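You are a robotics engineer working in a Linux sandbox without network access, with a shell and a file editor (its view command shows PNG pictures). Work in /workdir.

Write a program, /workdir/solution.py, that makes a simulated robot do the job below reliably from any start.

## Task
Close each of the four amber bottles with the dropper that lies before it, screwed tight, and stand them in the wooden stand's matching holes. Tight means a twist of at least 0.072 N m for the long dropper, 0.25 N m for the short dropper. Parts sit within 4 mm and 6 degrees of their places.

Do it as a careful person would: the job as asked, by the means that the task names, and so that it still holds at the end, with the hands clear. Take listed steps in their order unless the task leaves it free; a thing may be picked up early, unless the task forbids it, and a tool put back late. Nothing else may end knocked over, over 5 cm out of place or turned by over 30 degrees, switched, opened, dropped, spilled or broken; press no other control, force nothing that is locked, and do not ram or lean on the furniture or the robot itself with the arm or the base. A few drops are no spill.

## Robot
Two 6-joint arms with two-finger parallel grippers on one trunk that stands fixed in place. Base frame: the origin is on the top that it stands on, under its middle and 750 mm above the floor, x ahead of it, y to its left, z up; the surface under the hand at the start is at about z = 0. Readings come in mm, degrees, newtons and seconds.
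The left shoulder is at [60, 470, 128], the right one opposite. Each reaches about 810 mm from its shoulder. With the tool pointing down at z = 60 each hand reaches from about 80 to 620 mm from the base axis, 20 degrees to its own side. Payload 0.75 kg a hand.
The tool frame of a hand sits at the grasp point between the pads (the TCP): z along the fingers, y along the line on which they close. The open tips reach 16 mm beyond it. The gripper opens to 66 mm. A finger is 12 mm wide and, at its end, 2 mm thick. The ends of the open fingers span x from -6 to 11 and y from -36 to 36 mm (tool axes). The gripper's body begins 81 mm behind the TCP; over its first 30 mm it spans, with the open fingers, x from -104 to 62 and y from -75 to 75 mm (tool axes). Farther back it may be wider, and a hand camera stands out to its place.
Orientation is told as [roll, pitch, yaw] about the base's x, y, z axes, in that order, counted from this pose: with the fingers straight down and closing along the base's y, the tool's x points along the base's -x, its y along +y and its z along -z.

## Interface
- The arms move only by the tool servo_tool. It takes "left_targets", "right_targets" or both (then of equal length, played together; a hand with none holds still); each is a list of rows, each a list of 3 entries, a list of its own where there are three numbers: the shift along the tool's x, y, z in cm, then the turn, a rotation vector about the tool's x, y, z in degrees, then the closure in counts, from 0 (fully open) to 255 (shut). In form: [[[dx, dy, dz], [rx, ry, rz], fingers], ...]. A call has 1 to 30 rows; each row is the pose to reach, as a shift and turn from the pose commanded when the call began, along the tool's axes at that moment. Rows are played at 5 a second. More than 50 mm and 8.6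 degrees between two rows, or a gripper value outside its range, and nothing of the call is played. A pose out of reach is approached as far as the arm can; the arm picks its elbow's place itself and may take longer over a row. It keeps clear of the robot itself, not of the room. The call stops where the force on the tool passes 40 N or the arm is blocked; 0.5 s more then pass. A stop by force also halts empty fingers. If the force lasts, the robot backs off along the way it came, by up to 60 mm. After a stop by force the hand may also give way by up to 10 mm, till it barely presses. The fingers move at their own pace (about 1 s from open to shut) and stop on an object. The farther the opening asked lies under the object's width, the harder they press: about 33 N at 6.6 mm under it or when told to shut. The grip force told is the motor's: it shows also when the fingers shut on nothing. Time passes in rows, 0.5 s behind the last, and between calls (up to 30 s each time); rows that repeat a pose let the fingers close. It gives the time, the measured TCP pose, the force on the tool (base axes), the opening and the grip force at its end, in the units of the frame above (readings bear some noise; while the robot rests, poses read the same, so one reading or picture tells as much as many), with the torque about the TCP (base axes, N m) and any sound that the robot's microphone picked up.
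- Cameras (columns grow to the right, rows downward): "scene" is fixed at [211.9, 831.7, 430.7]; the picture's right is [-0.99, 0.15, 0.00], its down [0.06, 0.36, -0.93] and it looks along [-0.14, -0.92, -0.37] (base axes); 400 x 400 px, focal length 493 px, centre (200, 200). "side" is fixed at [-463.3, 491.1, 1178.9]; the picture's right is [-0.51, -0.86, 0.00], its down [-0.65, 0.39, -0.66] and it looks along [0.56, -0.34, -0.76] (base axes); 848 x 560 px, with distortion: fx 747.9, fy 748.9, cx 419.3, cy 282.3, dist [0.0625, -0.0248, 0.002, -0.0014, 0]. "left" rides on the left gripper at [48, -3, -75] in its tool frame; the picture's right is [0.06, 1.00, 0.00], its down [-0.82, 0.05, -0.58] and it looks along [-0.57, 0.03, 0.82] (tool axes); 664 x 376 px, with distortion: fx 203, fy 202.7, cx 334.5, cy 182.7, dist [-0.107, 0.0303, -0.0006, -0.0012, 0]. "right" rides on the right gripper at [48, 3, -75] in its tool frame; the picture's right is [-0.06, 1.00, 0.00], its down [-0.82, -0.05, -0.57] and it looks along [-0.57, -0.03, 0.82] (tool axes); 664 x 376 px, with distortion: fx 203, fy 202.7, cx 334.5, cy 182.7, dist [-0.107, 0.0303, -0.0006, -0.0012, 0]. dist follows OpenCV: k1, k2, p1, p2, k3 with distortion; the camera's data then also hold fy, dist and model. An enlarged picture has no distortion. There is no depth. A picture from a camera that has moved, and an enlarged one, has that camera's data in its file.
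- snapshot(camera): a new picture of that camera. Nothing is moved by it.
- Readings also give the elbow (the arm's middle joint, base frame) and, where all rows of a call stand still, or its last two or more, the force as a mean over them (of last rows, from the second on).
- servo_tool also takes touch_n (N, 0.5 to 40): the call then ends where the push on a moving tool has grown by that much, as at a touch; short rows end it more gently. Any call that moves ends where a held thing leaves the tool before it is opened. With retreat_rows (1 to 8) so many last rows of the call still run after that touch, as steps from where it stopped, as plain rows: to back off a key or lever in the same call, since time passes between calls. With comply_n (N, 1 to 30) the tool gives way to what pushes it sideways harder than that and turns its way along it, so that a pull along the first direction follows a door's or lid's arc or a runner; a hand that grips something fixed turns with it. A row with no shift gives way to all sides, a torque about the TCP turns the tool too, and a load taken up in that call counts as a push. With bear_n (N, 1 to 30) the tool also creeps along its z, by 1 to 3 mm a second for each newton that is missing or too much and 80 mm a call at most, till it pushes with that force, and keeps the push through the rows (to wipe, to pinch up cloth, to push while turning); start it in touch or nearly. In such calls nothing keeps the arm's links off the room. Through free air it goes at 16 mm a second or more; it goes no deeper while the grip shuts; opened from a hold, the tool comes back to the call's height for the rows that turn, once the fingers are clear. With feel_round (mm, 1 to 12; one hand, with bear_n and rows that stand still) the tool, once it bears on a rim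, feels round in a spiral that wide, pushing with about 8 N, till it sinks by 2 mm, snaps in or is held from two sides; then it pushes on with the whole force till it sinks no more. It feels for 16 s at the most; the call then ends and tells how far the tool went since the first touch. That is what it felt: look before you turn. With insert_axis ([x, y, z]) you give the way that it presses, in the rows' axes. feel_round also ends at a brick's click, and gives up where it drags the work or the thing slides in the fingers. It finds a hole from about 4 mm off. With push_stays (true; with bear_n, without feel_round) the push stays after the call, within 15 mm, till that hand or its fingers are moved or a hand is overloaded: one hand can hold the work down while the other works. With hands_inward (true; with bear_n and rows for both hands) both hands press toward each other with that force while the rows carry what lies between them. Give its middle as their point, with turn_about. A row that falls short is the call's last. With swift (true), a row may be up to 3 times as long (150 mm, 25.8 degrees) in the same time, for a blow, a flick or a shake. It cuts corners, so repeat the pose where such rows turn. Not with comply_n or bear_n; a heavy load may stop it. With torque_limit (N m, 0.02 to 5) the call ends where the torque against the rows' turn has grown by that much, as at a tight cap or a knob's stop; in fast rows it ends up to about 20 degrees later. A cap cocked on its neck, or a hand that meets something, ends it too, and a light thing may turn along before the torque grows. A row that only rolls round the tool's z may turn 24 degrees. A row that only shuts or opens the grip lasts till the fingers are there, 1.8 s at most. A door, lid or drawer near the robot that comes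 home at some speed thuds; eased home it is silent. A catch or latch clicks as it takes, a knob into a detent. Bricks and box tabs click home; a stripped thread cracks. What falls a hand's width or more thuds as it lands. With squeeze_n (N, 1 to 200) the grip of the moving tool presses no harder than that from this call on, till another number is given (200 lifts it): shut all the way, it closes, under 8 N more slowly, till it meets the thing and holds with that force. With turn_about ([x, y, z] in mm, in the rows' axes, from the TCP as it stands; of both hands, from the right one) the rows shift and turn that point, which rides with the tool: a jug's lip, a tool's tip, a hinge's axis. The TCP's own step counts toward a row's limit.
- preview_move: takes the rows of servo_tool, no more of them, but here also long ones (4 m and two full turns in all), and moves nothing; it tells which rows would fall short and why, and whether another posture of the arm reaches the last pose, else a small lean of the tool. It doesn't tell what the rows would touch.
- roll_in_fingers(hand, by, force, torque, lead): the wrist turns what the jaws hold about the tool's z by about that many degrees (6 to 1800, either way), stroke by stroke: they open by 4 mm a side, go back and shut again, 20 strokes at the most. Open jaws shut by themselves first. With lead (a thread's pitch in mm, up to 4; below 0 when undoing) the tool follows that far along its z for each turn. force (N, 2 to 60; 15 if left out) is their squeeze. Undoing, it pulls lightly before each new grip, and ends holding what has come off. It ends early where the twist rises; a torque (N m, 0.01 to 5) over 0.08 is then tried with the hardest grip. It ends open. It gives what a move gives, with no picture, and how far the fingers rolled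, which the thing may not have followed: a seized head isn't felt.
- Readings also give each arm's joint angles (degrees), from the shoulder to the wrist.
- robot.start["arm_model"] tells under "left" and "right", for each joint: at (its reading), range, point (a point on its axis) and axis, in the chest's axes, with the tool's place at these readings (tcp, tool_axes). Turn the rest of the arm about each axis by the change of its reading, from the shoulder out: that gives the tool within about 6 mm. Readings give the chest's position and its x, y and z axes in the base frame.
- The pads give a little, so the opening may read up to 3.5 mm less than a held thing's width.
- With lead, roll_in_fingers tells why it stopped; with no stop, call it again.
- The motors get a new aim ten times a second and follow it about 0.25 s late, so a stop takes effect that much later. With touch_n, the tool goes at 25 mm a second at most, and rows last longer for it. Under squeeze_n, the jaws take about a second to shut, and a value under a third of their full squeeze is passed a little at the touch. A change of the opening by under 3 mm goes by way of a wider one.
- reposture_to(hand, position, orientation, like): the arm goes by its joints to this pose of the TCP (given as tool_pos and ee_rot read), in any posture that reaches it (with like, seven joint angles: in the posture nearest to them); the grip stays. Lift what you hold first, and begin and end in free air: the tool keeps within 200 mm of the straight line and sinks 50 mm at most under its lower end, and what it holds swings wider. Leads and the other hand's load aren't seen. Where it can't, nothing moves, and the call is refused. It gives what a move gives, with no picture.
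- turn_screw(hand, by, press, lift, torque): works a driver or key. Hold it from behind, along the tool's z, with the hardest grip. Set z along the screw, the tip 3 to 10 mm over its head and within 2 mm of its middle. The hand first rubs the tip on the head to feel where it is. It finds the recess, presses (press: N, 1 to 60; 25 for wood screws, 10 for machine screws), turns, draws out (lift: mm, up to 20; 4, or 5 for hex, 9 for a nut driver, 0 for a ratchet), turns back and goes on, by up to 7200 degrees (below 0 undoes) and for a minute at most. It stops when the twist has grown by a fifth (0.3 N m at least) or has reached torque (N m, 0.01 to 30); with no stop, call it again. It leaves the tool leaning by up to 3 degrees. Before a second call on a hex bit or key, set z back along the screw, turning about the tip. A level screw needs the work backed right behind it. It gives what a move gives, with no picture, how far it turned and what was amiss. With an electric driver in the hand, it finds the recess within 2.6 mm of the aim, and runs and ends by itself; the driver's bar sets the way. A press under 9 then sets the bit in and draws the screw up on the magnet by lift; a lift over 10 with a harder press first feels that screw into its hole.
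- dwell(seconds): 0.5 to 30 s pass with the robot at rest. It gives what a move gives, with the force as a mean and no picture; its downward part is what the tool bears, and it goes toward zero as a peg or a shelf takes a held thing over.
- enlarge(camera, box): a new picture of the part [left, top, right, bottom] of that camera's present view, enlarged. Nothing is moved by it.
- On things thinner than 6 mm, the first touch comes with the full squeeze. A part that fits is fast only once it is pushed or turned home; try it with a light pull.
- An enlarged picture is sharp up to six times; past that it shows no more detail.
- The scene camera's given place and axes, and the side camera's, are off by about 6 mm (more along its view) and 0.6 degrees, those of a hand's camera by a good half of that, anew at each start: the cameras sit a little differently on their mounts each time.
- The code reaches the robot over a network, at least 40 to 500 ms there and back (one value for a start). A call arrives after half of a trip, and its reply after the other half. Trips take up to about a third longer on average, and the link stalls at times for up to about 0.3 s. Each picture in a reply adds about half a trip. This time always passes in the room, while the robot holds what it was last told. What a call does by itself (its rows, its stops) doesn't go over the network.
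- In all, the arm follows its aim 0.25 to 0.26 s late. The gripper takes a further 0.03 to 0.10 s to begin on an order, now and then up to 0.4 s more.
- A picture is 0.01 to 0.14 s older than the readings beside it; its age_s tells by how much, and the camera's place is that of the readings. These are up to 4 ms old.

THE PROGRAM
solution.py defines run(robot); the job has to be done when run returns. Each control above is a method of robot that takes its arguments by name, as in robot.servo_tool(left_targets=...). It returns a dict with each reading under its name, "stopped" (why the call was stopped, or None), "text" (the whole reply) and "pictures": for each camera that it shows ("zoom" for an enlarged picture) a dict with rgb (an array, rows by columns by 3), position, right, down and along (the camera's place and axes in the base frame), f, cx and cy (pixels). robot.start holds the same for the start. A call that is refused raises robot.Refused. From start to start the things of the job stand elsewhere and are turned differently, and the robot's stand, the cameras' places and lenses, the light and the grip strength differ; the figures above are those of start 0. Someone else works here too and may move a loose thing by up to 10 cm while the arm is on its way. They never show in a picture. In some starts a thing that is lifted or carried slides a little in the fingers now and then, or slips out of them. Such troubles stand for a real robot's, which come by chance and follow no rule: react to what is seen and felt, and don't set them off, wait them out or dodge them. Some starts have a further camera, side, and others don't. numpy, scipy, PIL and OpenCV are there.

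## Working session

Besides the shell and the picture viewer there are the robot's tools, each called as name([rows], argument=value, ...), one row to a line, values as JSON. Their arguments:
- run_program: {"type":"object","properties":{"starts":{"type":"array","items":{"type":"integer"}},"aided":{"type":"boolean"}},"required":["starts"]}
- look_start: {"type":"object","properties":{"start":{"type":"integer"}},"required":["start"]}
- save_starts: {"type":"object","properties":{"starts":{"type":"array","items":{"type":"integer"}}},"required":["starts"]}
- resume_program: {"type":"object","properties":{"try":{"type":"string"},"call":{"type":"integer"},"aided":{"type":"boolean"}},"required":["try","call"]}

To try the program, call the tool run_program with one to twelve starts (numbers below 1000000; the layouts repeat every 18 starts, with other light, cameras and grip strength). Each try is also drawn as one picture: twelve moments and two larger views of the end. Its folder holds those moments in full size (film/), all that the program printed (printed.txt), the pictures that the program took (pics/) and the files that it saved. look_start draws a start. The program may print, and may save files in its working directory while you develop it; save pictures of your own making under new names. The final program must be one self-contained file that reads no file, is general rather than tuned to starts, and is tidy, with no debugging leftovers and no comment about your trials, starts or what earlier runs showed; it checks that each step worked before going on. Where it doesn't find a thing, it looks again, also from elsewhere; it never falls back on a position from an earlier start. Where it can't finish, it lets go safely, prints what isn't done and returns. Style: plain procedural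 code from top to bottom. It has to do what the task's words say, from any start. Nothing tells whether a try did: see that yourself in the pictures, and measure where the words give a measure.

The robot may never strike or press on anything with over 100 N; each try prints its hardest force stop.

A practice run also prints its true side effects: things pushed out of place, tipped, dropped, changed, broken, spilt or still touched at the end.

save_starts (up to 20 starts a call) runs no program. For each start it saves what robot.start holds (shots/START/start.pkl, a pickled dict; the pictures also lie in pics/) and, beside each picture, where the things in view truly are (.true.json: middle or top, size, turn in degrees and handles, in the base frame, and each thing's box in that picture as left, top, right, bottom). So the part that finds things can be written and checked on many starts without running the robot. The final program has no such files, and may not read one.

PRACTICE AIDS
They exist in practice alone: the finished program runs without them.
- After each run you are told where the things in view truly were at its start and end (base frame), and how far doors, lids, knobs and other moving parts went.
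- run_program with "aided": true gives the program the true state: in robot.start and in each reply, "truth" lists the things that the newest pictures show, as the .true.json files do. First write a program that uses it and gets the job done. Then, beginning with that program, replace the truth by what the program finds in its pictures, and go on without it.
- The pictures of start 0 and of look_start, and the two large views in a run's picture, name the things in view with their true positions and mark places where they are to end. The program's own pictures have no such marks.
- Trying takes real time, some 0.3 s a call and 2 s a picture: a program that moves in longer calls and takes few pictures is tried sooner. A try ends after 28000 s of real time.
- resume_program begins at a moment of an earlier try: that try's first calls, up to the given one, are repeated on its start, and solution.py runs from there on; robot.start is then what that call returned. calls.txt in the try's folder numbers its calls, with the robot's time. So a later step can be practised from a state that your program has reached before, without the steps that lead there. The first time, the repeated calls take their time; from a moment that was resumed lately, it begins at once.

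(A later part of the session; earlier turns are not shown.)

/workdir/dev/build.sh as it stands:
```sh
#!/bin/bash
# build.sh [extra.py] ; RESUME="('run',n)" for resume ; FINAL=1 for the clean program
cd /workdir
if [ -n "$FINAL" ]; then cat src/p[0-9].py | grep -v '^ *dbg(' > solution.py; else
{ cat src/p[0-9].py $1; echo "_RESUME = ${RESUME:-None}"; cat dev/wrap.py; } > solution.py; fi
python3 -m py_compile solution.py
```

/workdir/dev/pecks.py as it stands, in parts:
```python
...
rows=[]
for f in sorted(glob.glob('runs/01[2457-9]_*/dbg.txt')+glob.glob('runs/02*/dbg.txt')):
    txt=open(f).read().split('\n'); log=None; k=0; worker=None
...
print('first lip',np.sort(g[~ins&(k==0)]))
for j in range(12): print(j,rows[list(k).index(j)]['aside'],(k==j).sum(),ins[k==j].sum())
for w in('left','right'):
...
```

run_program(starts=[303,309,230,212,316,322,321,327,324,325,323,332], aided=true)

```text
start 303: the program ran to its end; ended at 1231 s after 735 calls; force stops 0; side effects: none; picture: runs/021_start303/film.png
truly, at the start (base frame, mm): large dropper bottle middle [222.0, 493.0, 56.0], turned -74.0 degrees; slim dropper bottle middle [148.0, 63.0, 29.0], turned -100.0 degrees; squat dropper bottle middle [252.0, 264.0, 28.0], turned 36.0 degrees; squat dropper bottle middle [288.0, 5.0, 28.0], turned -29.0 degrees; long dropper middle [275.0, 397.0, 8.0], turned -103.0 degrees; short dropper middle [207.0, 172.0, 10.0], turned -85.0 degrees; short dropper middle [353.0, 156.0, 10.0], turned -107.0 degrees; short dropper middle [364.0, -8.0, 10.0], turned -121.0 degrees; oil pump middle [562.0, -470.0, 183.0], slid to -0.0 (shut 0.0, open 15.0); small beaker middle [400.0, -500.0, 34.0], turned -60.0 degrees; jojoba pump bottle middle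 [575.0, -470.0, 80.0], turned -90.0 degrees; glass stirring rod middle [265.0, -450.0, 3.0], turned -82.0 degrees; wooden bottle stand middle [400.0, -310.0, 12.0], turned -90.0 degrees; small funnel middle [498.0, -603.0, 25.0], turned -50.0 degrees; perfume cap middle [513.0, 234.0, 159.0], turned -82.0 degrees; perfume bottle middle [513.0, 234.0, 111.0], turned -82.0 degrees
truly, at the end (base frame, mm): large dropper bottle middle [403.0, -235.0, 62.0], turned -138.0 degrees; slim dropper bottle middle [402.0, -285.0, 35.0], turned -81.0 degrees; squat dropper bottle middle [402.0, -336.0, 34.0], turned 26.0 degrees; squat dropper bottle middle [402.0, -386.0, 34.0], turned 0.0 degrees; long dropper middle [403.0, -235.0, 79.0], turned -52.0 degrees; short dropper middle [402.0, -285.0, 52.0], turned -38.0 degrees; short dropper middle [402.0, -336.0, 52.0], turned -49.0 degrees; short dropper middle [402.0, -386.0, 51.0], turned 143.0 degrees; glass stirring rod middle [265.0, -450.0, 3.0], turned -82.0 degrees; small beaker middle [400.0, -500.0, 34.0], turned -60.0 degrees; wooden bottle stand middle [402.0, -309.0, 12.0], turned -90.0 degrees; perfume cap middle [513.0, 234.0, 159.0], turned -82.0 degrees; oil pump middle [562.0, -470.0, 183.0], slid to -0.0 (shut 0.0, open 15.0); perfume bottle middle [513.0, 234.0, 111.0], turned -82.0 degrees; organiser lid middle [543.0, 218.0, 121.0], turned to -0.0 degrees (shut 0.0, open 67.0); swivel mirror middle [596.0, 219.0, 239.0], turned to 124.1 degrees (shut 0.0, open 180.0)
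truly, parts that move: oil pump slides from 0 (shut) to 15 (open) mm: -0 at the start, -0 to -0 on the way, -0 at the end; organiser lid turns from 0 (shut) to 67 (open) degrees: -0 at the start, -0 to -0 on the way, -0 at the end; swivel mirror turns from 0 (shut) to 180 (open) degrees: 124.1 at the start, 124.1 to 124.1 on the way, 124.1 at the end; organiser top drawer slides from 0 (shut) to 140 (open) mm: 0 at the start, 0 to 0 on the way, 0 at the end; organiser bottom drawer slides from 0 (shut) to 140 (open) mm: 0 at the start, 0 to 0 on the way, 0 at the end

start 309: the program ran to its end; ended at 1193 s after 779 calls; force stops 0; side effects: none; picture: runs/021_start309/film.png
truly, at the start (base frame, mm): large dropper bottle middle [279.0, 344.0, 56.0], turned 165.0 degrees; slim dropper bottle middle [272.0, 188.0, 29.0], turned 80.0 degrees; squat dropper bottle middle [272.0, 111.0, 28.0], turned 48.0 degrees; squat dropper bottle middle [228.0, -56.0, 28.0], turned -111.0 degrees; long dropper middle [221.0, 271.0, 8.0], turned -101.0 degrees; short dropper middle [366.0, 243.0, 10.0], turned -104.0 degrees; short dropper middle [235.0, 110.0, 10.0], turned -115.0 degrees; short dropper middle [284.0, -100.0, 10.0], turned -130.0 degrees; perfume cap middle [513.0, 184.0, 159.0], turned -82.0 degrees; perfume bottle middle [513.0, 184.0, 111.0], turned -82.0 degrees; deodorant cap middle [509.0, 8.0, 100.0], turned -94.0 degrees; organiser lid middle [543.0, 168.0, 121.0], turned to -0.0 degrees (shut 0.0, open 67.0); roll-on deodorant middle [509.0, 8.0, 57.0], turned -94.0 degrees; swivel mirror middle [596.0, 169.0, 239.0], turned to 124.1 degrees (shut 0.0, open 180.0); organiser top drawer middle [546.0, 169.0, 80.0], slid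 to 0.0 (shut 0.0, open 140.0); make-up organiser middle [555.0, 168.0, 129.0], turned -90.0 degrees
truly, at the end (base frame, mm): large dropper bottle middle [399.0, -286.0, 62.0], turned 133.0 degrees; slim dropper bottle middle [401.0, -338.0, 35.0], turned 72.0 degrees; squat dropper bottle middle [401.0, -387.0, 34.0], turned 43.0 degrees; squat dropper bottle middle [400.0, -438.0, 34.0], turned -94.0 degrees; long dropper middle [399.0, -286.0, 79.0], turned -64.0 degrees; short dropper middle [401.0, -338.0, 52.0], turned -41.0 degrees; short dropper middle [401.0, -387.0, 52.0], turned -55.0 degrees; short dropper middle [400.0, -438.0, 51.0], turned 129.0 degrees; glass stirring rod middle [265.0, -500.0, 3.0], turned -82.0 degrees; wooden bottle stand middle [400.0, -360.0, 12.0], turned -90.0 degrees; small beaker middle [400.0, -550.0, 34.0], turned -60.0 degrees; oil pump middle [561.0, -520.0, 183.0], slid to -0.0 (shut 0.0, open 15.0); perfume cap middle [513.0, 184.0, 159.0], turned -82.0 degrees; perfume bottle middle [513.0, 184.0, 111.0], turned -82.0 degrees; jojoba pump bottle middle [575.0, -520.0, 80.0], turned -90.0 degrees; organiser lid middle [543.0, 168.0, 121.0], turned to -0.0 degrees (shut 0.0, open 67.0)
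truly, parts that move: organiser lid turns from 0 (shut) to 67 (open) degrees: -0 at the start, -0 to -0 on the way, -0 at the end; swivel mirror turns from 0 (shut) to 180 (open) degrees: 124.1 at the start, 124.1 to 124.1 on the way, 124.1 at the end; organiser top drawer slides from 0 (shut) to 140 (open) mm: 0 at the start, 0 to 0 on the way, 0 at the end; organiser bottom drawer slides from 0 (shut) to 140 (open) mm: 0 at the start, 0 to 0 on the way, 0 at the end; oil pump slides from 0 (shut) to 15 (open) mm: -0 at the start, -0 to -0 on the way, -0 at the end

start 230: the program ran to its end; ended at 1361 s after 712 calls; force stops 0; side effects: none; picture: runs/021_start230/film.png
truly, at the start (base frame, mm): large dropper bottle middle [256.0, 440.0, 56.0], turned -116.0 degrees; slim dropper bottle middle [361.0, 2.0, 29.0], turned -122.0 degrees; squat dropper bottle middle [335.0, -59.0, 28.0], turned -51.0 degrees; squat dropper bottle middle [148.0, -60.0, 28.0], turned 157.0 degrees; long dropper middle [229.0, 363.0, 8.0], turned -123.0 degrees; short dropper middle [226.0, 217.0, 10.0], turned -109.0 degrees; short dropper middle [316.0, 121.0, 10.0], turned -106.0 degrees; short dropper middle [255.0, -60.0, 10.0], turned -83.0 degrees; perfume cap middle [463.0, 234.0, 159.0], turned -82.0 degrees; perfume bottle middle [463.0, 234.0, 111.0], turned -82.0 degrees; deodorant cap middle [459.0, 58.0, 100.0], turned -94.0 degrees; swivel mirror middle [546.0, 219.0, 239.0], turned to 124.1 degrees (shut 0.0, open 180.0); organiser lid middle [493.0, 218.0, 121.0], turned to -0.0 degrees (shut 0.0, open 67.0); roll-on deodorant middle [459.0, 58.0, 57.0], turned -94.0 degrees; organiser top drawer middle [496.0, 219.0, 80.0],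 slid to 0.0 (shut 0.0, open 140.0); make-up organiser middle [505.0, 218.0, 129.0], turned -90.0 degrees
truly, at the end (base frame, mm): large dropper bottle middle [353.0, -233.0, 62.0], turned -168.0 degrees; slim dropper bottle middle [353.0, -286.0, 35.0], turned -154.0 degrees; squat dropper bottle middle [353.0, -335.0, 34.0], turned -65.0 degrees; squat dropper bottle middle [353.0, -386.0, 34.0], turned 169.0 degrees; long dropper middle [353.0, -233.0, 79.0], turned -52.0 degrees; short dropper middle [353.0, -286.0, 52.0], turned -39.0 degrees; short dropper middle [353.0, -335.0, 51.0], turned -49.0 degrees; short dropper middle [353.0, -386.0, 51.0], turned 142.0 degrees; glass stirring rod middle [215.0, -450.0, 3.0], turned -82.0 degrees; small beaker middle [350.0, -500.0, 34.0], turned -60.0 degrees; oil pump middle [511.0, -470.0, 183.0], slid to -0.0 (shut 0.0, open 15.0); wooden bottle stand middle [352.0, -308.0, 12.0], turned -90.0 degrees; perfume cap middle [463.0, 234.0, 159.0], turned -82.0 degrees; perfume bottle middle [463.0, 234.0, 111.0], turned -82.0 degrees; organiser lid middle [493.0, 218.0, 121.0], turned to -0.0 degrees (shut 0.0, open 67.0); jojoba pump bottle middle [525.0, -470.0, 80.0], turned -90.0 degrees
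truly, parts that move: swivel mirror turns from 0 (shut) to 180 (open) degrees: 124.1 at the start, 124.1 to 124.1 on the way, 124.1 at the end; organiser lid turns from 0 (shut) to 67 (open) degrees: -0 at the start, -0 to -0 on the way, -0 at the end; organiser top drawer slides from 0 (shut) to 140 (open) mm: 0 at the start, 0 to 0 on the way, 0 at the end; oil pump slides from 0 (shut) to 15 (open) mm: -0 at the start, -0 to -0 on the way, -0 at the end; organiser bottom drawer slides from 0 (shut) to 140 (open) mm: 0 at the start, 0 to 0 on the way, 0 at the end

start 212: the program ran to its end; ended at 1319 s after 726 calls; force stops 0; side effects: none; picture: runs/021_start212/film.png
truly, at the start (base frame, mm): large dropper bottle middle [256.0, 440.0, 56.0], turned -116.0 degrees; slim dropper bottle middle [361.0, 2.0, 29.0], turned -122.0 degrees; squat dropper bottle middle [335.0, -59.0, 28.0], turned -51.0 degrees; squat dropper bottle middle [148.0, -60.0, 28.0], turned 157.0 degrees; long dropper middle [229.0, 363.0, 8.0], turned -123.0 degrees; short dropper middle [226.0, 217.0, 10.0], turned -109.0 degrees; short dropper middle [316.0, 121.0, 10.0], turned -106.0 degrees; short dropper middle [255.0, -60.0, 10.0], turned -83.0 degrees; deodorant cap middle [459.0, 58.0, 100.0], turned -94.0 degrees; perfume cap middle [463.0, 234.0, 159.0], turned -82.0 degrees; roll-on deodorant middle [459.0, 58.0, 57.0], turned -94.0 degrees; swivel mirror middle [546.0, 219.0, 239.0], turned to 124.1 degrees (shut 0.0, open 180.0); perfume bottle middle [463.0, 234.0, 111.0], turned -82.0 degrees; organiser lid middle [493.0, 218.0, 121.0], turned to -0.0 degrees (shut 0.0, open 67.0); organiser top drawer middle [496.0, 219.0, 80.0],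 slid to 0.0 (shut 0.0, open 140.0); make-up organiser middle [504.0, 218.0, 129.0], turned -90.0 degrees
truly, at the end (base frame, mm): large dropper bottle middle [354.0, -233.0, 62.0], turned -169.0 degrees; slim dropper bottle middle [354.0, -285.0, 35.0], turned -154.0 degrees; squat dropper bottle middle [354.0, -335.0, 34.0], turned -65.0 degrees; squat dropper bottle middle [354.0, -385.0, 34.0], turned 168.0 degrees; long dropper middle [354.0, -233.0, 79.0], turned -56.0 degrees; short dropper middle [354.0, -285.0, 52.0], turned -39.0 degrees; short dropper middle [354.0, -335.0, 51.0], turned -50.0 degrees; short dropper middle [354.0, -385.0, 51.0], turned 141.0 degrees; glass stirring rod middle [215.0, -450.0, 3.0], turned -82.0 degrees; small beaker middle [350.0, -500.0, 34.0], turned -60.0 degrees; oil pump middle [512.0, -470.0, 183.0], slid to -0.0 (shut 0.0, open 15.0); wooden bottle stand middle [353.0, -308.0, 12.0], turned -90.0 degrees; perfume cap middle [463.0, 234.0, 159.0], turned -82.0 degrees; perfume bottle middle [463.0, 234.0, 111.0], turned -82.0 degrees; organiser lid middle [493.0, 218.0, 121.0], turned to -0.0 degrees (shut 0.0, open 67.0); jojoba pump bottle middle [525.0, -470.0, 80.0], turned -90.0 degrees
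truly, parts that move: swivel mirror turns from 0 (shut) to 180 (open) degrees: 124.1 at the start, 124.1 to 124.1 on the way, 124.1 at the end; organiser lid turns from 0 (shut) to 67 (open) degrees: -0 at the start, -0 to -0 on the way, -0 at the end; organiser top drawer slides from 0 (shut) to 140 (open) mm: 0 at the start, 0 to 0 on the way, 0 at the end; oil pump slides from 0 (shut) to 15 (open) mm: -0 at the start, -0 to -0 on the way, -0 at the end; organiser bottom drawer slides from 0 (shut) to 140 (open) mm: 0 at the start, 0 to 0 on the way, 0 at the end

start 316: the program ran to its end; ended at 1218 s after 733 calls; force stops 0; side effects: none; picture: runs/021_start316/film.png
truly, at the start (base frame, mm): large dropper bottle middle [132.0, 72.0, 56.0], turned -143.0 degrees; slim dropper bottle middle [216.0, 175.0, 29.0], turned 126.0 degrees; squat dropper bottle middle [265.0, 3.0, 28.0], turned 32.0 degrees; squat dropper bottle middle [403.0, 15.0, 28.0], turned 51.0 degrees; long dropper middle [187.0, 250.0, 8.0], turned -77.0 degrees; short dropper middle [330.0, 274.0, 10.0], turned -135.0 degrees; short dropper middle [384.0, 153.0, 10.0], turned -127.0 degrees; short dropper middle [355.0, 58.0, 10.0], turned -68.0 degrees; deodorant cap middle [509.0, 58.0, 100.0], turned -94.0 degrees; perfume cap middle [513.0, 234.0, 159.0], turned -82.0 degrees; roll-on deodorant middle [509.0, 58.0, 57.0], turned -94.0 degrees; perfume bottle middle [513.0, 234.0, 111.0], turned -82.0 degrees; organiser lid middle [543.0, 218.0, 121.0], turned to -0.0 degrees (shut 0.0, open 67.0); swivel mirror middle [596.0, 219.0, 239.0], turned to 124.1 degrees (shut 0.0, open 180.0); organiser top drawer middle [546.0, 219.0, 80.0], slid to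 0.0 (shut 0.0, open 140.0); wooden bottle stand middle [400.0, -310.0, 12.0], turned -90.0 degrees
truly, at the end (base frame, mm): large dropper bottle middle [401.0, -234.0, 62.0], turned -133.0 degrees; slim dropper bottle middle [401.0, -287.0, 35.0], turned 119.0 degrees; squat dropper bottle middle [401.0, -386.0, 34.0], turned 55.0 degrees; squat dropper bottle middle [401.0, -336.0, 34.0], turned 23.0 degrees; long dropper middle [401.0, -234.0, 79.0], turned -63.0 degrees; short dropper middle [401.0, -287.0, 52.0], turned -56.0 degrees; short dropper middle [401.0, -336.0, 52.0], turned -52.0 degrees; short dropper middle [401.0, -386.0, 51.0], turned 133.0 degrees; glass stirring rod middle [265.0, -450.0, 3.0], turned -82.0 degrees; small beaker middle [400.0, -500.0, 34.0], turned -60.0 degrees; wooden bottle stand middle [400.0, -310.0, 12.0], turned -90.0 degrees; perfume cap middle [513.0, 234.0, 159.0], turned -82.0 degrees; perfume bottle middle [513.0, 234.0, 111.0], turned -82.0 degrees; organiser lid middle [543.0, 218.0, 121.0], turned to -0.0 degrees (shut 0.0, open 67.0); jojoba pump bottle middle [575.0, -470.0, 80.0], turned -90.0 degrees; kitchen scale middle [315.0, -690.0, 9.0], turned -90.0 degrees
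truly, parts that move: organiser lid turns from 0 (shut) to 67 (open) degrees: -0 at the start, -0 to -0 on the way, -0 at the end; swivel mirror turns from 0 (shut) to 180 (open) degrees: 124.1 at the start, 124.1 to 124.1 on the way, 124.1 at the end; organiser top drawer slides from 0 (shut) to 140 (open) mm: 0 at the start, 0 to 0 on the way, 0 at the end; organiser bottom drawer slides from 0 (shut) to 140 (open) mm: 0 at the start, 0 to 0 on the way, 0 at the end; oil pump slides from 0 (shut) to 15 (open) mm: -0 at the start, -0 to -0 on the way, -0 at the end

start 322: the program ran to its end; ended at 1292 s after 791 calls; force stops 0; side effects: none; picture: runs/021_start322/film.png
truly, at the start (base frame, mm): large dropper bottle middle [198.0, 280.0, 56.0], turned -141.0 degrees; slim dropper bottle middle [297.0, 55.0, 29.0], turned -173.0 degrees; squat dropper bottle middle [303.0, -120.0, 28.0], turned -140.0 degrees; squat dropper bottle middle [110.0, 38.0, 28.0], turned 25.0 degrees; long dropper middle [235.0, 379.0, 8.0], turned -74.0 degrees; short dropper middle [392.0, 241.0, 10.0], turned -128.0 degrees; short dropper middle [198.0, 48.0, 10.0], turned -86.0 degrees; short dropper middle [250.0, -22.0, 10.0], turned -74.0 degrees; perfume cap middle [513.0, 234.0, 159.0], turned -82.0 degrees; perfume bottle middle [513.0, 234.0, 111.0], turned -82.0 degrees; swivel mirror middle [596.0, 219.0, 239.0], turned to 124.1 degrees (shut 0.0, open 180.0); organiser lid middle [543.0, 218.0, 121.0], turned to -0.0 degrees (shut 0.0, open 67.0); deodorant cap middle [509.0, 58.0, 100.0], turned -94.0 degrees; organiser top drawer middle [546.0, 219.0, 80.0], slid to 0.0 (shut 0.0, open 140.0); roll-on deodorant middle [509.0, 58.0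, 57.0], turned -94.0 degrees; make-up organiser middle [555.0, 218.0, 129.0], turned -90.0 degrees
truly, at the end (base frame, mm): large dropper bottle middle [403.0, -234.0, 62.0], turned -156.0 degrees; slim dropper bottle middle [404.0, -286.0, 35.0], turned -180.0 degrees; squat dropper bottle middle [404.0, -386.0, 34.0], turned -108.0 degrees; squat dropper bottle middle [403.0, -336.0, 34.0], turned 45.0 degrees; long dropper middle [403.0, -234.0, 79.0], turned -65.0 degrees; short dropper middle [404.0, -286.0, 52.0], turned -49.0 degrees; short dropper middle [403.0, -336.0, 52.0], turned 143.0 degrees; short dropper middle [404.0, -386.0, 51.0], turned 135.0 degrees; glass stirring rod middle [265.0, -450.0, 3.0], turned -82.0 degrees; small beaker middle [400.0, -500.0, 34.0], turned -60.0 degrees; wooden bottle stand middle [403.0, -309.0, 12.0], turned -90.0 degrees; perfume cap middle [513.0, 234.0, 159.0], turned -82.0 degrees; oil pump middle [561.0, -470.0, 183.0], slid to -0.0 (shut 0.0, open 15.0); perfume bottle middle [513.0, 234.0, 111.0], turned -82.0 degrees; organiser lid middle [543.0, 218.0, 121.0], turned to -0.0 degrees (shut 0.0, open 67.0); kitchen scale middle [315.0, -690.0, 9.0], turned -90.0 degrees
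truly, parts that move: swivel mirror turns from 0 (shut) to 180 (open) degrees: 124.1 at the start, 124.1 to 124.1 on the way, 124.1 at the end; organiser lid turns from 0 (shut) to 67 (open) degrees: -0 at the start, -0 to -0 on the way, -0 at the end; organiser top drawer slides from 0 (shut) to 140 (open) mm: 0 at the start, 0 to 0 on the way, 0 at the end; oil pump slides from 0 (shut) to 15 (open) mm: -0 at the start, -0 to -0 on the way, -0 at the end; organiser bottom drawer slides from 0 (shut) to 140 (open) mm: 0 at the start, 0 to 0 on the way, 0 at the end; kitchen scale tare button slides from 0 (shut) to 2 (open) mm: -0 at the start, -0 to -0 on the way, -0 at the end

start 321: the program ran to its end; ended at 1159 s after 750 calls; force stops 0; side effects: none; picture: runs/021_start321/film.png
truly, at the start (base frame, mm): large dropper bottle middle [222.0, 493.0, 56.0], turned -74.0 degrees; slim dropper bottle middle [148.0, 63.0, 29.0], turned -100.0 degrees; squat dropper bottle middle [252.0, 264.0, 28.0], turned 36.0 degrees; squat dropper bottle middle [288.0, 5.0, 28.0], turned -29.0 degrees; long dropper middle [275.0, 397.0, 8.0], turned -103.0 degrees; short dropper middle [207.0, 172.0, 10.0], turned -85.0 degrees; short dropper middle [353.0, 156.0, 10.0], turned -107.0 degrees; short dropper middle [364.0, -8.0, 10.0], turned -121.0 degrees; oil pump middle [562.0, -470.0, 183.0], slid to -0.0 (shut 0.0, open 15.0); small beaker middle [400.0, -500.0, 34.0], turned -60.0 degrees; jojoba pump bottle middle [575.0, -470.0, 80.0], turned -90.0 degrees; glass stirring rod middle [265.0, -450.0, 3.0], turned -82.0 degrees; wooden bottle stand middle [400.0, -310.0, 12.0], turned -90.0 degrees; small funnel middle [498.0, -603.0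, 25.0], turned -50.0 degrees; large beaker middle [590.0, -635.0, 48.0], turned 110.0 degrees; kitchen scale middle [315.0, -690.0, 9.0], turned -90.0 degrees
truly, at the end (base frame, mm): large dropper bottle middle [402.0, -234.0, 62.0], turned -138.0 degrees; slim dropper bottle middle [401.0, -285.0, 35.0], turned -80.0 degrees; squat dropper bottle middle [402.0, -335.0, 34.0], turned 30.0 degrees; squat dropper bottle middle [402.0, -386.0, 34.0], turned 1.0 degrees; long dropper middle [402.0, -234.0, 79.0], turned -53.0 degrees; short dropper middle [401.0, -285.0, 52.0], turned -37.0 degrees; short dropper middle [402.0, -335.0, 52.0], turned -44.0 degrees; short dropper middle [402.0, -386.0, 51.0], turned 142.0 degrees; glass stirring rod middle [265.0, -450.0, 3.0], turned -82.0 degrees; small beaker middle [400.0, -500.0, 34.0], turned -60.0 degrees; wooden bottle stand middle [402.0, -309.0, 12.0], turned -90.0 degrees; perfume cap middle [513.0, 234.0, 159.0], turned -82.0 degrees; oil pump middle [562.0, -470.0, 183.0], slid to -0.0 (shut 0.0, open 15.0); perfume bottle middle [513.0, 234.0, 111.0], turned -82.0 degrees; organiser lid middle [543.0, 218.0, 121.0], turned to -0.0 degrees (shut 0.0, open 67.0); swivel mirror middle [596.0, 219.0, 239.0], turned to 124.1 degrees (shut 0.0, open 180.0)
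truly, parts that move: oil pump slides from 0 (shut) to 15 (open) mm: -0 at the start, -0 to -0 on the way, -0 at the end; organiser lid turns from 0 (shut) to 67 (open) degrees: -0 at the start, -0 to -0 on the way, -0 at the end; swivel mirror turns from 0 (shut) to 180 (open) degrees: 124.1 at the start, 124.1 to 124.1 on the way, 124.1 at the end; organiser top drawer slides from 0 (shut) to 140 (open) mm: 0 at the start, 0 to 0 on the way, 0 at the end; organiser bottom drawer slides from 0 (shut) to 140 (open) mm: 0 at the start, 0 to 0 on the way, 0 at the end

start 327: the program ran to its end; ended at 1237 s after 777 calls; force stops 0; side effects: none; picture: runs/021_start327/film.png
truly, at the start (base frame, mm): large dropper bottle middle [279.0, 344.0, 56.0], turned 165.0 degrees; slim dropper bottle middle [272.0, 188.0, 29.0], turned 80.0 degrees; squat dropper bottle middle [272.0, 111.0, 28.0], turned 48.0 degrees; squat dropper bottle middle [228.0, -56.0, 28.0], turned -111.0 degrees; long dropper middle [221.0, 271.0, 8.0], turned -101.0 degrees; short dropper middle [366.0, 243.0, 10.0], turned -104.0 degrees; short dropper middle [235.0, 110.0, 10.0], turned -115.0 degrees; short dropper middle [284.0, -100.0, 10.0], turned -130.0 degrees; perfume cap middle [513.0, 184.0, 159.0], turned -82.0 degrees; deodorant cap middle [509.0, 8.0, 100.0], turned -94.0 degrees; perfume bottle middle [513.0, 184.0, 111.0], turned -82.0 degrees; organiser lid middle [543.0, 168.0, 121.0], turned to -0.0 degrees (shut 0.0, open 67.0); roll-on deodorant middle [509.0, 8.0, 57.0], turned -94.0 degrees; swivel mirror middle [596.0, 169.0, 239.0], turned to 124.1 degrees (shut 0.0, open 180.0); organiser top drawer middle [546.0, 169.0, 80.0], slid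 to 0.0 (shut 0.0, open 140.0); make-up organiser middle [554.0, 168.0, 129.0], turned -90.0 degrees
truly, at the end (base frame, mm): large dropper bottle middle [401.0, -285.0, 62.0], turned 130.0 degrees; slim dropper bottle middle [402.0, -338.0, 35.0], turned 73.0 degrees; squat dropper bottle middle [402.0, -386.0, 34.0], turned 42.0 degrees; squat dropper bottle middle [402.0, -437.0, 34.0], turned -91.0 degrees; long dropper middle [401.0, -285.0, 79.0], turned -60.0 degrees; short dropper middle [402.0, -338.0, 52.0], turned -43.0 degrees; short dropper middle [402.0, -386.0, 51.0], turned -58.0 degrees; short dropper middle [402.0, -437.0, 51.0], turned 132.0 degrees; glass stirring rod middle [265.0, -500.0, 3.0], turned -82.0 degrees; wooden bottle stand middle [401.0, -360.0, 12.0], turned -90.0 degrees; small beaker middle [400.0, -550.0, 34.0], turned -60.0 degrees; oil pump middle [562.0, -520.0, 183.0], slid to -0.0 (shut 0.0, open 15.0); perfume cap middle [513.0, 184.0, 159.0], turned -82.0 degrees; perfume bottle middle [513.0, 184.0, 111.0], turned -82.0 degrees; jojoba pump bottle middle [575.0, -520.0, 80.0], turned -90.0 degrees; organiser lid middle [543.0, 168.0, 121.0], turned to -0.0 degrees (shut 0.0, open 67.0)
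truly, parts that move: organiser lid turns from 0 (shut) to 67 (open) degrees: -0 at the start, -0 to -0 on the way, -0 at the end; swivel mirror turns from 0 (shut) to 180 (open) degrees: 124.1 at the start, 124.1 to 124.1 on the way, 124.1 at the end; organiser top drawer slides from 0 (shut) to 140 (open) mm: 0 at the start, 0 to 0 on the way, 0 at the end; organiser bottom drawer slides from 0 (shut) to 140 (open) mm: 0 at the start, 0 to 0 on the way, 0 at the end; oil pump slides from 0 (shut) to 15 (open) mm: -0 at the start, -0 to -0 on the way, -0 at the end

start 324: the program ran to its end; ended at 1275 s after 688 calls; force stops 0; side effects: none; picture: runs/021_start324/film.png
truly, at the start (base frame, mm): large dropper bottle middle [65.0, 204.0, 56.0], turned -177.0 degrees; slim dropper bottle middle [284.0, 280.0, 29.0], turned -142.0 degrees; squat dropper bottle middle [217.0, 357.0, 28.0], turned -135.0 degrees; squat dropper bottle middle [132.0, 9.0, 28.0], turned 111.0 degrees; long dropper middle [172.0, 251.0, 8.0], turned -80.0 degrees; short dropper middle [193.0, 118.0, 10.0], turned -137.0 degrees; short dropper middle [294.0, 105.0, 10.0], turned -108.0 degrees; short dropper middle [183.0, -111.0, 10.0], turned -111.0 degrees; deodorant cap middle [459.0, 8.0, 100.0], turned -94.0 degrees; roll-on deodorant middle [459.0, 8.0, 57.0], turned -94.0 degrees; perfume cap middle [463.0, 184.0, 159.0], turned -82.0 degrees; perfume bottle middle [463.0, 184.0, 111.0], turned -82.0 degrees; organiser lid middle [493.0, 168.0, 121.0], turned to -0.0 degrees (shut 0.0, open 67.0); swivel mirror middle [546.0, 169.0, 239.0], turned to 124.1 degrees (shut 0.0, open 180.0); organiser top drawer middle [496.0, 169.0, 80.0], slid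 to 0.0 (shut 0.0, open 140.0); make-up organiser middle [505.0, 168.0, 129.0], turned -90.0 degrees
truly, at the end (base frame, mm): large dropper bottle middle [351.0, -285.0, 62.0], turned -131.0 degrees; slim dropper bottle middle [351.0, -338.0, 35.0], turned -39.0 degrees; squat dropper bottle middle [352.0, -388.0, 34.0], turned -144.0 degrees; squat dropper bottle middle [352.0, -437.0, 34.0], turned 114.0 degrees; long dropper middle [351.0, -285.0, 79.0], turned -37.0 degrees; short dropper middle [351.0, -338.0, 52.0], turned -23.0 degrees; short dropper middle [352.0, -388.0, 52.0], turned -38.0 degrees; short dropper middle [352.0, -437.0, 51.0], turned 136.0 degrees; wooden bottle stand middle [351.0, -360.0, 12.0], turned -90.0 degrees; glass stirring rod middle [215.0, -500.0, 3.0], turned -82.0 degrees; small beaker middle [350.0, -550.0, 34.0], turned -60.0 degrees; oil pump middle [511.0, -520.0, 183.0], slid to -0.0 (shut 0.0, open 15.0); perfume cap middle [463.0, 184.0, 159.0], turned -82.0 degrees; perfume bottle middle [463.0, 184.0, 111.0], turned -82.0 degrees; jojoba pump bottle middle [525.0, -520.0, 80.0], turned -90.0 degrees; organiser lid middle [493.0, 168.0, 121.0], turned to -0.0 degrees (shut 0.0, open 67.0)
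truly, parts that move: organiser lid turns from 0 (shut) to 67 (open) degrees: -0 at the start, -0 to -0 on the way, -0 at the end; swivel mirror turns from 0 (shut) to 180 (open) degrees: 124.1 at the start, 124.1 to 124.1 on the way, 124.1 at the end; organiser top drawer slides from 0 (shut) to 140 (open) mm: 0 at the start, 0 to 0 on the way, 0 at the end; oil pump slides from 0 (shut) to 15 (open) mm: -0 at the start, -0 to -0 on the way, -0 at the end; organiser bottom drawer slides from 0 (shut) to 140 (open) mm: 0 at the start, 0 to 0 on the way, 0 at the end

start 325: the program ran to its end; ended at 1301 s after 723 calls; force stops 0; side effects: none; picture: runs/021_start325/film.png
truly, at the start (base frame, mm): large dropper bottle middle [98.0, 310.0, 56.0], turned -158.0 degrees; slim dropper bottle middle [266.0, 245.0, 29.0], turned 87.0 degrees; squat dropper bottle middle [406.0, 10.0, 28.0], turned 168.0 degrees; squat dropper bottle middle [245.0, -72.0, 28.0], turned 147.0 degrees; long dropper middle [220.0, 323.0, 8.0], turned -116.0 degrees; short dropper middle [380.0, 272.0, 10.0], turned -136.0 degrees; short dropper middle [362.0, 186.0, 10.0], turned -106.0 degrees; short dropper middle [284.0, -4.0, 10.0], turned -105.0 degrees; oil pump middle [562.0, -420.0, 183.0], slid to -0.0 (shut 0.0, open 15.0); small beaker middle [400.0, -450.0, 34.0], turned -60.0 degrees; small funnel middle [498.0, -553.0, 25.0], turned -50.0 degrees; jojoba pump bottle middle [575.0, -420.0, 80.0], turned -90.0 degrees; glass stirring rod middle [265.0, -400.0, 3.0], turned -82.0 degrees; perfume cap middle [513.0, 284.0, 159.0], turned -82.0 degrees; kitchen scale middle [315.0, -640.0, 9.0], turned -90.0 degrees; large beaker middle [590.0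, -585.0, 48.0], turned 110.0 degrees
truly, at the end (base frame, mm): large dropper bottle middle [404.0, -183.0, 62.0], turned -152.0 degrees; slim dropper bottle middle [404.0, -235.0, 35.0], turned 67.0 degrees; squat dropper bottle middle [404.0, -285.0, 34.0], turned 138.0 degrees; squat dropper bottle middle [404.0, -335.0, 34.0], turned 172.0 degrees; long dropper middle [404.0, -183.0, 79.0], turned -65.0 degrees; short dropper middle [404.0, -235.0, 52.0], turned -43.0 degrees; short dropper middle [404.0, -285.0, 51.0], turned -64.0 degrees; short dropper middle [404.0, -335.0, 51.0], turned 132.0 degrees; glass stirring rod middle [265.0, -400.0, 3.0], turned -82.0 degrees; small beaker middle [400.0, -450.0, 34.0], turned -60.0 degrees; perfume cap middle [513.0, 284.0, 159.0], turned -82.0 degrees; oil pump middle [562.0, -420.0, 183.0], slid to -0.0 (shut 0.0, open 15.0); wooden bottle stand middle [403.0, -258.0, 12.0], turned -90.0 degrees; perfume bottle middle [513.0, 284.0, 111.0], turned -82.0 degrees; kitchen scale middle [315.0, -640.0, 9.0], turned -90.0 degrees; organiser lid middle [543.0, 268.0, 121.0], turned to -0.0 degrees (shut 0.0, open 67.0)
truly, parts that move: oil pump slides from 0 (shut) to 15 (open) mm: -0 at the start, -0 to -0 on the way, -0 at the end; organiser lid turns from 0 (shut) to 67 (open) degrees: -0 at the start, -0 to -0 on the way, -0 at the end; kitchen scale tare button slides from 0 (shut) to 2 (open) mm: -0 at the start, -0 to -0 on the way, -0 at the end; swivel mirror turns from 0 (shut) to 180 (open) degrees: 124.1 at the start, 124.1 to 124.1 on the way, 124.1 at the end; organiser top drawer slides from 0 (shut) to 140 (open) mm: 0 at the start, 0 to 0 on the way, 0 at the end; organiser bottom drawer slides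 from 0 (shut) to 140 (open) mm: 0 at the start, 0 to 0 on the way, 0 at the end

start 323: the program ran to its end; ended at 1068 s after 666 calls; force stops 0; side effects: none; picture: runs/021_start323/film.png
truly, at the start (base frame, mm): large dropper bottle middle [421.0, 425.0, 56.0], turned -7.0 degrees; slim dropper bottle middle [207.0, 220.0, 29.0], turned -132.0 degrees; squat dropper bottle middle [88.0, -46.0, 28.0], turned 63.0 degrees; squat dropper bottle middle [311.0, -41.0, 28.0], turned -4.0 degrees; long dropper middle [298.0, 366.0, 8.0], turned -112.0 degrees; short dropper middle [307.0, 201.0, 10.0], turned -132.0 degrees; short dropper middle [161.0, 55.0, 10.0], turned -82.0 degrees; short dropper middle [262.0, 36.0, 10.0], turned -134.0 degrees; perfume cap middle [463.0, 184.0, 159.0], turned -82.0 degrees; deodorant cap middle [459.0, 8.0, 100.0], turned -94.0 degrees; perfume bottle middle [463.0, 184.0, 111.0], turned -82.0 degrees; swivel mirror middle [546.0, 169.0, 239.0], turned to 124.1 degrees (shut 0.0, open 180.0); roll-on deodorant middle [459.0, 8.0, 57.0], turned -94.0 degrees; organiser lid middle [493.0, 168.0, 121.0], turned to -0.0 degrees (shut 0.0, open 67.0); organiser top drawer middle [496.0, 169.0, 80.0], slid to 0.0 (shut 0.0, open 140.0); make-up organiser middle [504.0, 168.0, 129.0], turned -90.0 degrees
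truly, at the end (base frame, mm): large dropper bottle middle [351.0, -285.0, 62.0], turned -59.0 degrees; slim dropper bottle middle [352.0, -337.0, 35.0], turned -131.0 degrees; squat dropper bottle middle [351.0, -388.0, 34.0], turned 39.0 degrees; squat dropper bottle middle [351.0, -437.0, 34.0], turned 27.0 degrees; long dropper middle [351.0, -285.0, 79.0], turned -53.0 degrees; short dropper middle [352.0, -337.0, 52.0], turned -35.0 degrees; short dropper middle [351.0, -388.0, 52.0], turned 138.0 degrees; short dropper middle [351.0, -437.0, 51.0], turned 118.0 degrees; wooden bottle stand middle [351.0, -360.0, 12.0], turned -90.0 degrees; glass stirring rod middle [215.0, -500.0, 3.0], turned -82.0 degrees; small beaker middle [350.0, -550.0, 34.0], turned -60.0 degrees; oil pump middle [512.0, -520.0, 183.0], slid to -0.0 (shut 0.0, open 15.0); perfume cap middle [463.0, 184.0, 159.0], turned -82.0 degrees; perfume bottle middle [463.0, 184.0, 111.0], turned -82.0 degrees; jojoba pump bottle middle [525.0, -520.0, 80.0], turned -90.0 degrees; organiser lid middle [493.0, 168.0, 121.0], turned to -0.0 degrees (shut 0.0, open 67.0)
truly, parts that move: swivel mirror turns from 0 (shut) to 180 (open) degrees: 124.1 at the start, 124.1 to 124.1 on the way, 124.1 at the end; organiser lid turns from 0 (shut) to 67 (open) degrees: -0 at the start, -0 to -0 on the way, -0 at the end; organiser top drawer slides from 0 (shut) to 140 (open) mm: 0 at the start, 0 to 0 on the way, 0 at the end; oil pump slides from 0 (shut) to 15 (open) mm: -0 at the start, -0 to -0 on the way, -0 at the end; organiser bottom drawer slides from 0 (shut) to 140 (open) mm: 0 at the start, 0 to 0 on the way, 0 at the end

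start 332: the program ran to its end; ended at 1127 s after 725 calls; force stops 0; side effects: none; picture: runs/021_start332/film.png
truly, at the start (base frame, mm): large dropper bottle middle [255.0, 432.0, 56.0], turned 7.0 degrees; slim dropper bottle middle [65.0, 278.0, 29.0], turned 47.0 degrees; squat dropper bottle middle [83.0, 54.0, 28.0], turned -139.0 degrees; squat dropper bottle middle [119.0, -149.0, 28.0], turned -115.0 degrees; long dropper middle [228.0, 318.0, 8.0], turned -73.0 degrees; short dropper middle [214.0, 158.0, 10.0], turned -85.0 degrees; short dropper middle [171.0, 61.0, 10.0], turned -90.0 degrees; short dropper middle [136.0, -94.0, 10.0], turned -133.0 degrees; deodorant cap middle [409.0, 8.0, 100.0], turned -94.0 degrees; roll-on deodorant middle [409.0, 8.0, 57.0], turned -94.0 degrees; perfume cap middle [413.0, 184.0, 159.0], turned -82.0 degrees; organiser lid middle [443.0, 168.0, 121.0], turned to -0.0 degrees (shut 0.0, open 67.0); perfume bottle middle [413.0, 184.0, 111.0], turned -82.0 degrees; organiser top drawer middle [446.0, 169.0, 80.0], slid to 0.0 (shut 0.0, open 140.0); swivel mirror middle [496.0, 169.0, 239.0], turned to 124.1 degrees (shut 0.0, open 180.0); make-up organiser middle [455.0, 168.0, 129.0], turned -90.0 degrees
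truly, at the end (base frame, mm): large dropper bottle middle [302.0, -284.0, 62.0], turned -33.0 degrees; slim dropper bottle middle [302.0, -336.0, 35.0], turned 84.0 degrees; squat dropper bottle middle [301.0, -385.0, 34.0], turned 138.0 degrees; squat dropper bottle middle [302.0, -436.0, 34.0], turned -107.0 degrees; long dropper middle [302.0, -284.0, 79.0], turned -44.0 degrees; short dropper middle [302.0, -336.0, 52.0], turned -32.0 degrees; short dropper middle [301.0, -385.0, 52.0], turned 138.0 degrees; short dropper middle [302.0, -436.0, 51.0], turned 143.0 degrees; oil pump middle [461.0, -520.0, 183.0], slid to -0.0 (shut 0.0, open 15.0); wooden bottle stand middle [301.0, -359.0, 12.0], turned -90.0 degrees; small beaker middle [300.0, -550.0, 34.0], turned -60.0 degrees; perfume cap middle [413.0, 184.0, 159.0], turned -82.0 degrees; glass stirring rod middle [165.0, -500.0, 3.0], turned -82.0 degrees; perfume bottle middle [413.0, 184.0, 111.0], turned -82.0 degrees; jojoba pump bottle middle [475.0, -520.0, 80.0], turned -90.0 degrees; organiser lid middle [443.0, 168.0, 121.0], turned to -0.0 degrees (shut 0.0, open 67.0)
truly, parts that move: organiser lid turns from 0 (shut) to 67 (open) degrees: -0 at the start, -0 to -0 on the way, -0 at the end; organiser top drawer slides from 0 (shut) to 140 (open) mm: 0 at the start, 0 to 0 on the way, 0 at the end; swivel mirror turns from 0 (shut) to 180 (open) degrees: 124.1 at the start, 124.1 to 124.1 on the way, 124.1 at the end; oil pump slides from 0 (shut) to 15 (open) mm: -0 at the start, -0 to -0 on the way, -0 at the end; organiser bottom drawer slides from 0 (shut) to 140 (open) mm: 0 at the start, 0 to 0 on the way, 0 at the end
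```

```bash
cd /workdir && sed "s#glob.glob('runs/01\[2457-9\]_\*/dbg.txt')+##; s#^for j in range(12)#for j in sorted(set(k))#" dev/pecks.py > /tmp/pecks21.py && python3 /tmp/pecks21.py; grep -h TIGHT runs/021_*/dbg.txt | awk '{print $4,$6}' | sort | uniq -c; FINAL=1 dev/build.sh && cp solution.py dev/sol_022.py && diff dev/sol_020.py solution.py; grep -c dbg solution.py; awk 'length>120' solution.py | wc -l; python3 -m pyflakes solution.py 2>&1 | head
```

```text
n 99
lip [-8.1 -6.4 -6.3 -6.3 -6.3 -4.4 -4.3 -3.8 -2.9 -2.9 -2.9 -2.8 -2.8 -2.5] [0.8 0.9 0.9 1.1 1.9]
in [-13.1 -12.9 -12.5 -12.4 -12.4 -12.3 -12.2 -12.2 -12.1 -12.  -12.  -11.9 -11.8 -11.7 -11.5 -11.1 -11.1 -11.  -10.9 -10.9 -10.9 -10.8 -10.7 -10.4 -10.2  -9.9  -9.9  -9.9  -9.8  -9.5  -9.5  -9.4  -9.2
  -9.1  -8.6  -8.6  -8.6  -8.   -7.8  -6.9]
first lip [-8.1 -4.4 -4.3 -2.9 -2.5 -1.9 -1.  -0.6 -0.1  0.7  1.1]
0 [0. 0.] 48 37
1 [2.8 0. ] 15 1
2 [0. 0.] 14 7
3 [-1.8  0. ] 7 0
4 [0.  1.8] 7 0
5 [-0.  -1.8] 7 6
6 [1.5 0. ] 1 1
left large 12 10 xy in [-0.1  0.4] xy out [-1.5  0. ]
left slim 12 10 xy in [-0.4  0.4] xy out [-1.   1.5]
left squat 9 9 xy in [-0.3  0.4] xy out [0. 0.]
right squat 15 8 xy in [-0.1 -0.6] xy out [-0.4  0.6]
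      6 True -12.1
      5 True -12.6
     18 True -13.1
     19 True -13.6
325c325,326
<                            amber=(rgb[..., 0] - rgb[..., 2]) / total, red=(rgb[..., 0] - rgb[..., 1]) / total)
---
>                            amber=(rgb[..., 0] - rgb[..., 2]) / total, red=(rgb[..., 0] - rgb[..., 1]) / total,
>                            ignored=np.zeros_like(total))
405a407,415
> def ignore_table_bottles(view):
>     """Keeps the bottles on the table from being taken for a part of a held one in front of them."""
>     for thing in world.things:
>         if thing.on_table and thing.kind != 'cap':
>             margin = 2 * int(9 * view.f / norm(thing.pose[:3, 3] - view.pose[:3, 3])) + 1
>             mask = cv2.dilate(silhouette(view, thing.kind, thing.pose, 1), np.ones((margin, margin)))
>             view.ignored = np.maximum(view.ignored, mask)
> 
> 
410c420,421
<     image = cv2.resize(cover(view, kind), None, fx=0.25, fy=0.25, interpolation=cv2.INTER_AREA) - 0.5
---
>     image = (cover(view, kind) - 0.5) * (1 - view.ignored)
>     image = cv2.resize(image, None, fx=0.25, fy=0.25, interpolation=cv2.INTER_AREA)
447c458
<         seen = (falls > 0.3) & in_picture(view, edges)
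---
>         seen = (falls > 0.3) & in_picture(view, edges) & (sample(view.ignored, edges) < 0.5)
1114c1125
<         if share > 0.45 and angle_between(pose[:3, 2], guess[:3, 2]) > 5.5:
---
>         if share > 0.62 and angle_between(pose[:3, 2], guess[:3, 2]) > 8:
1266c1277
<     for arm, shift, spread in ((holder, -world.mismatch, 1.5), (worker, np.zeros(3), 5)):
---
>     for arm, shift in ((holder, -world.mismatch), (worker, np.zeros(3))):
1269,1271c1280,1287
<         bottle, share = fit_shape(view, kind, guess, [0.05, spread, spread, 0.02, 0.02], span=12 * (arm is worker))
<         stem, clearness = (ends, 1) if arm is worker else fit_stem(
<             view, ends + shift, 0.15 * length if first else 0, 13 if first else 5)
---
>         if arm is holder:
>             bottle, share = fit_shape(view, kind, guess, [0.05, 1.5, 1.5, 0.02, 0.02])
>             stem, clearness = fit_stem(view, ends + shift, 0.15 * length if first else 0, 13 if first else 5)
>         else:
>             ignore_table_bottles(view)
>             bottle, share = max((fit_shape(view, kind, guess, [0.05, 5, 5, 1, 0.02], span=span) for span in (0, 12)),
>                                 key=lambda fit: fit[1])
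>             stem, clearness = ends, 1
0
0
python3.13: No module named pyflakes
```

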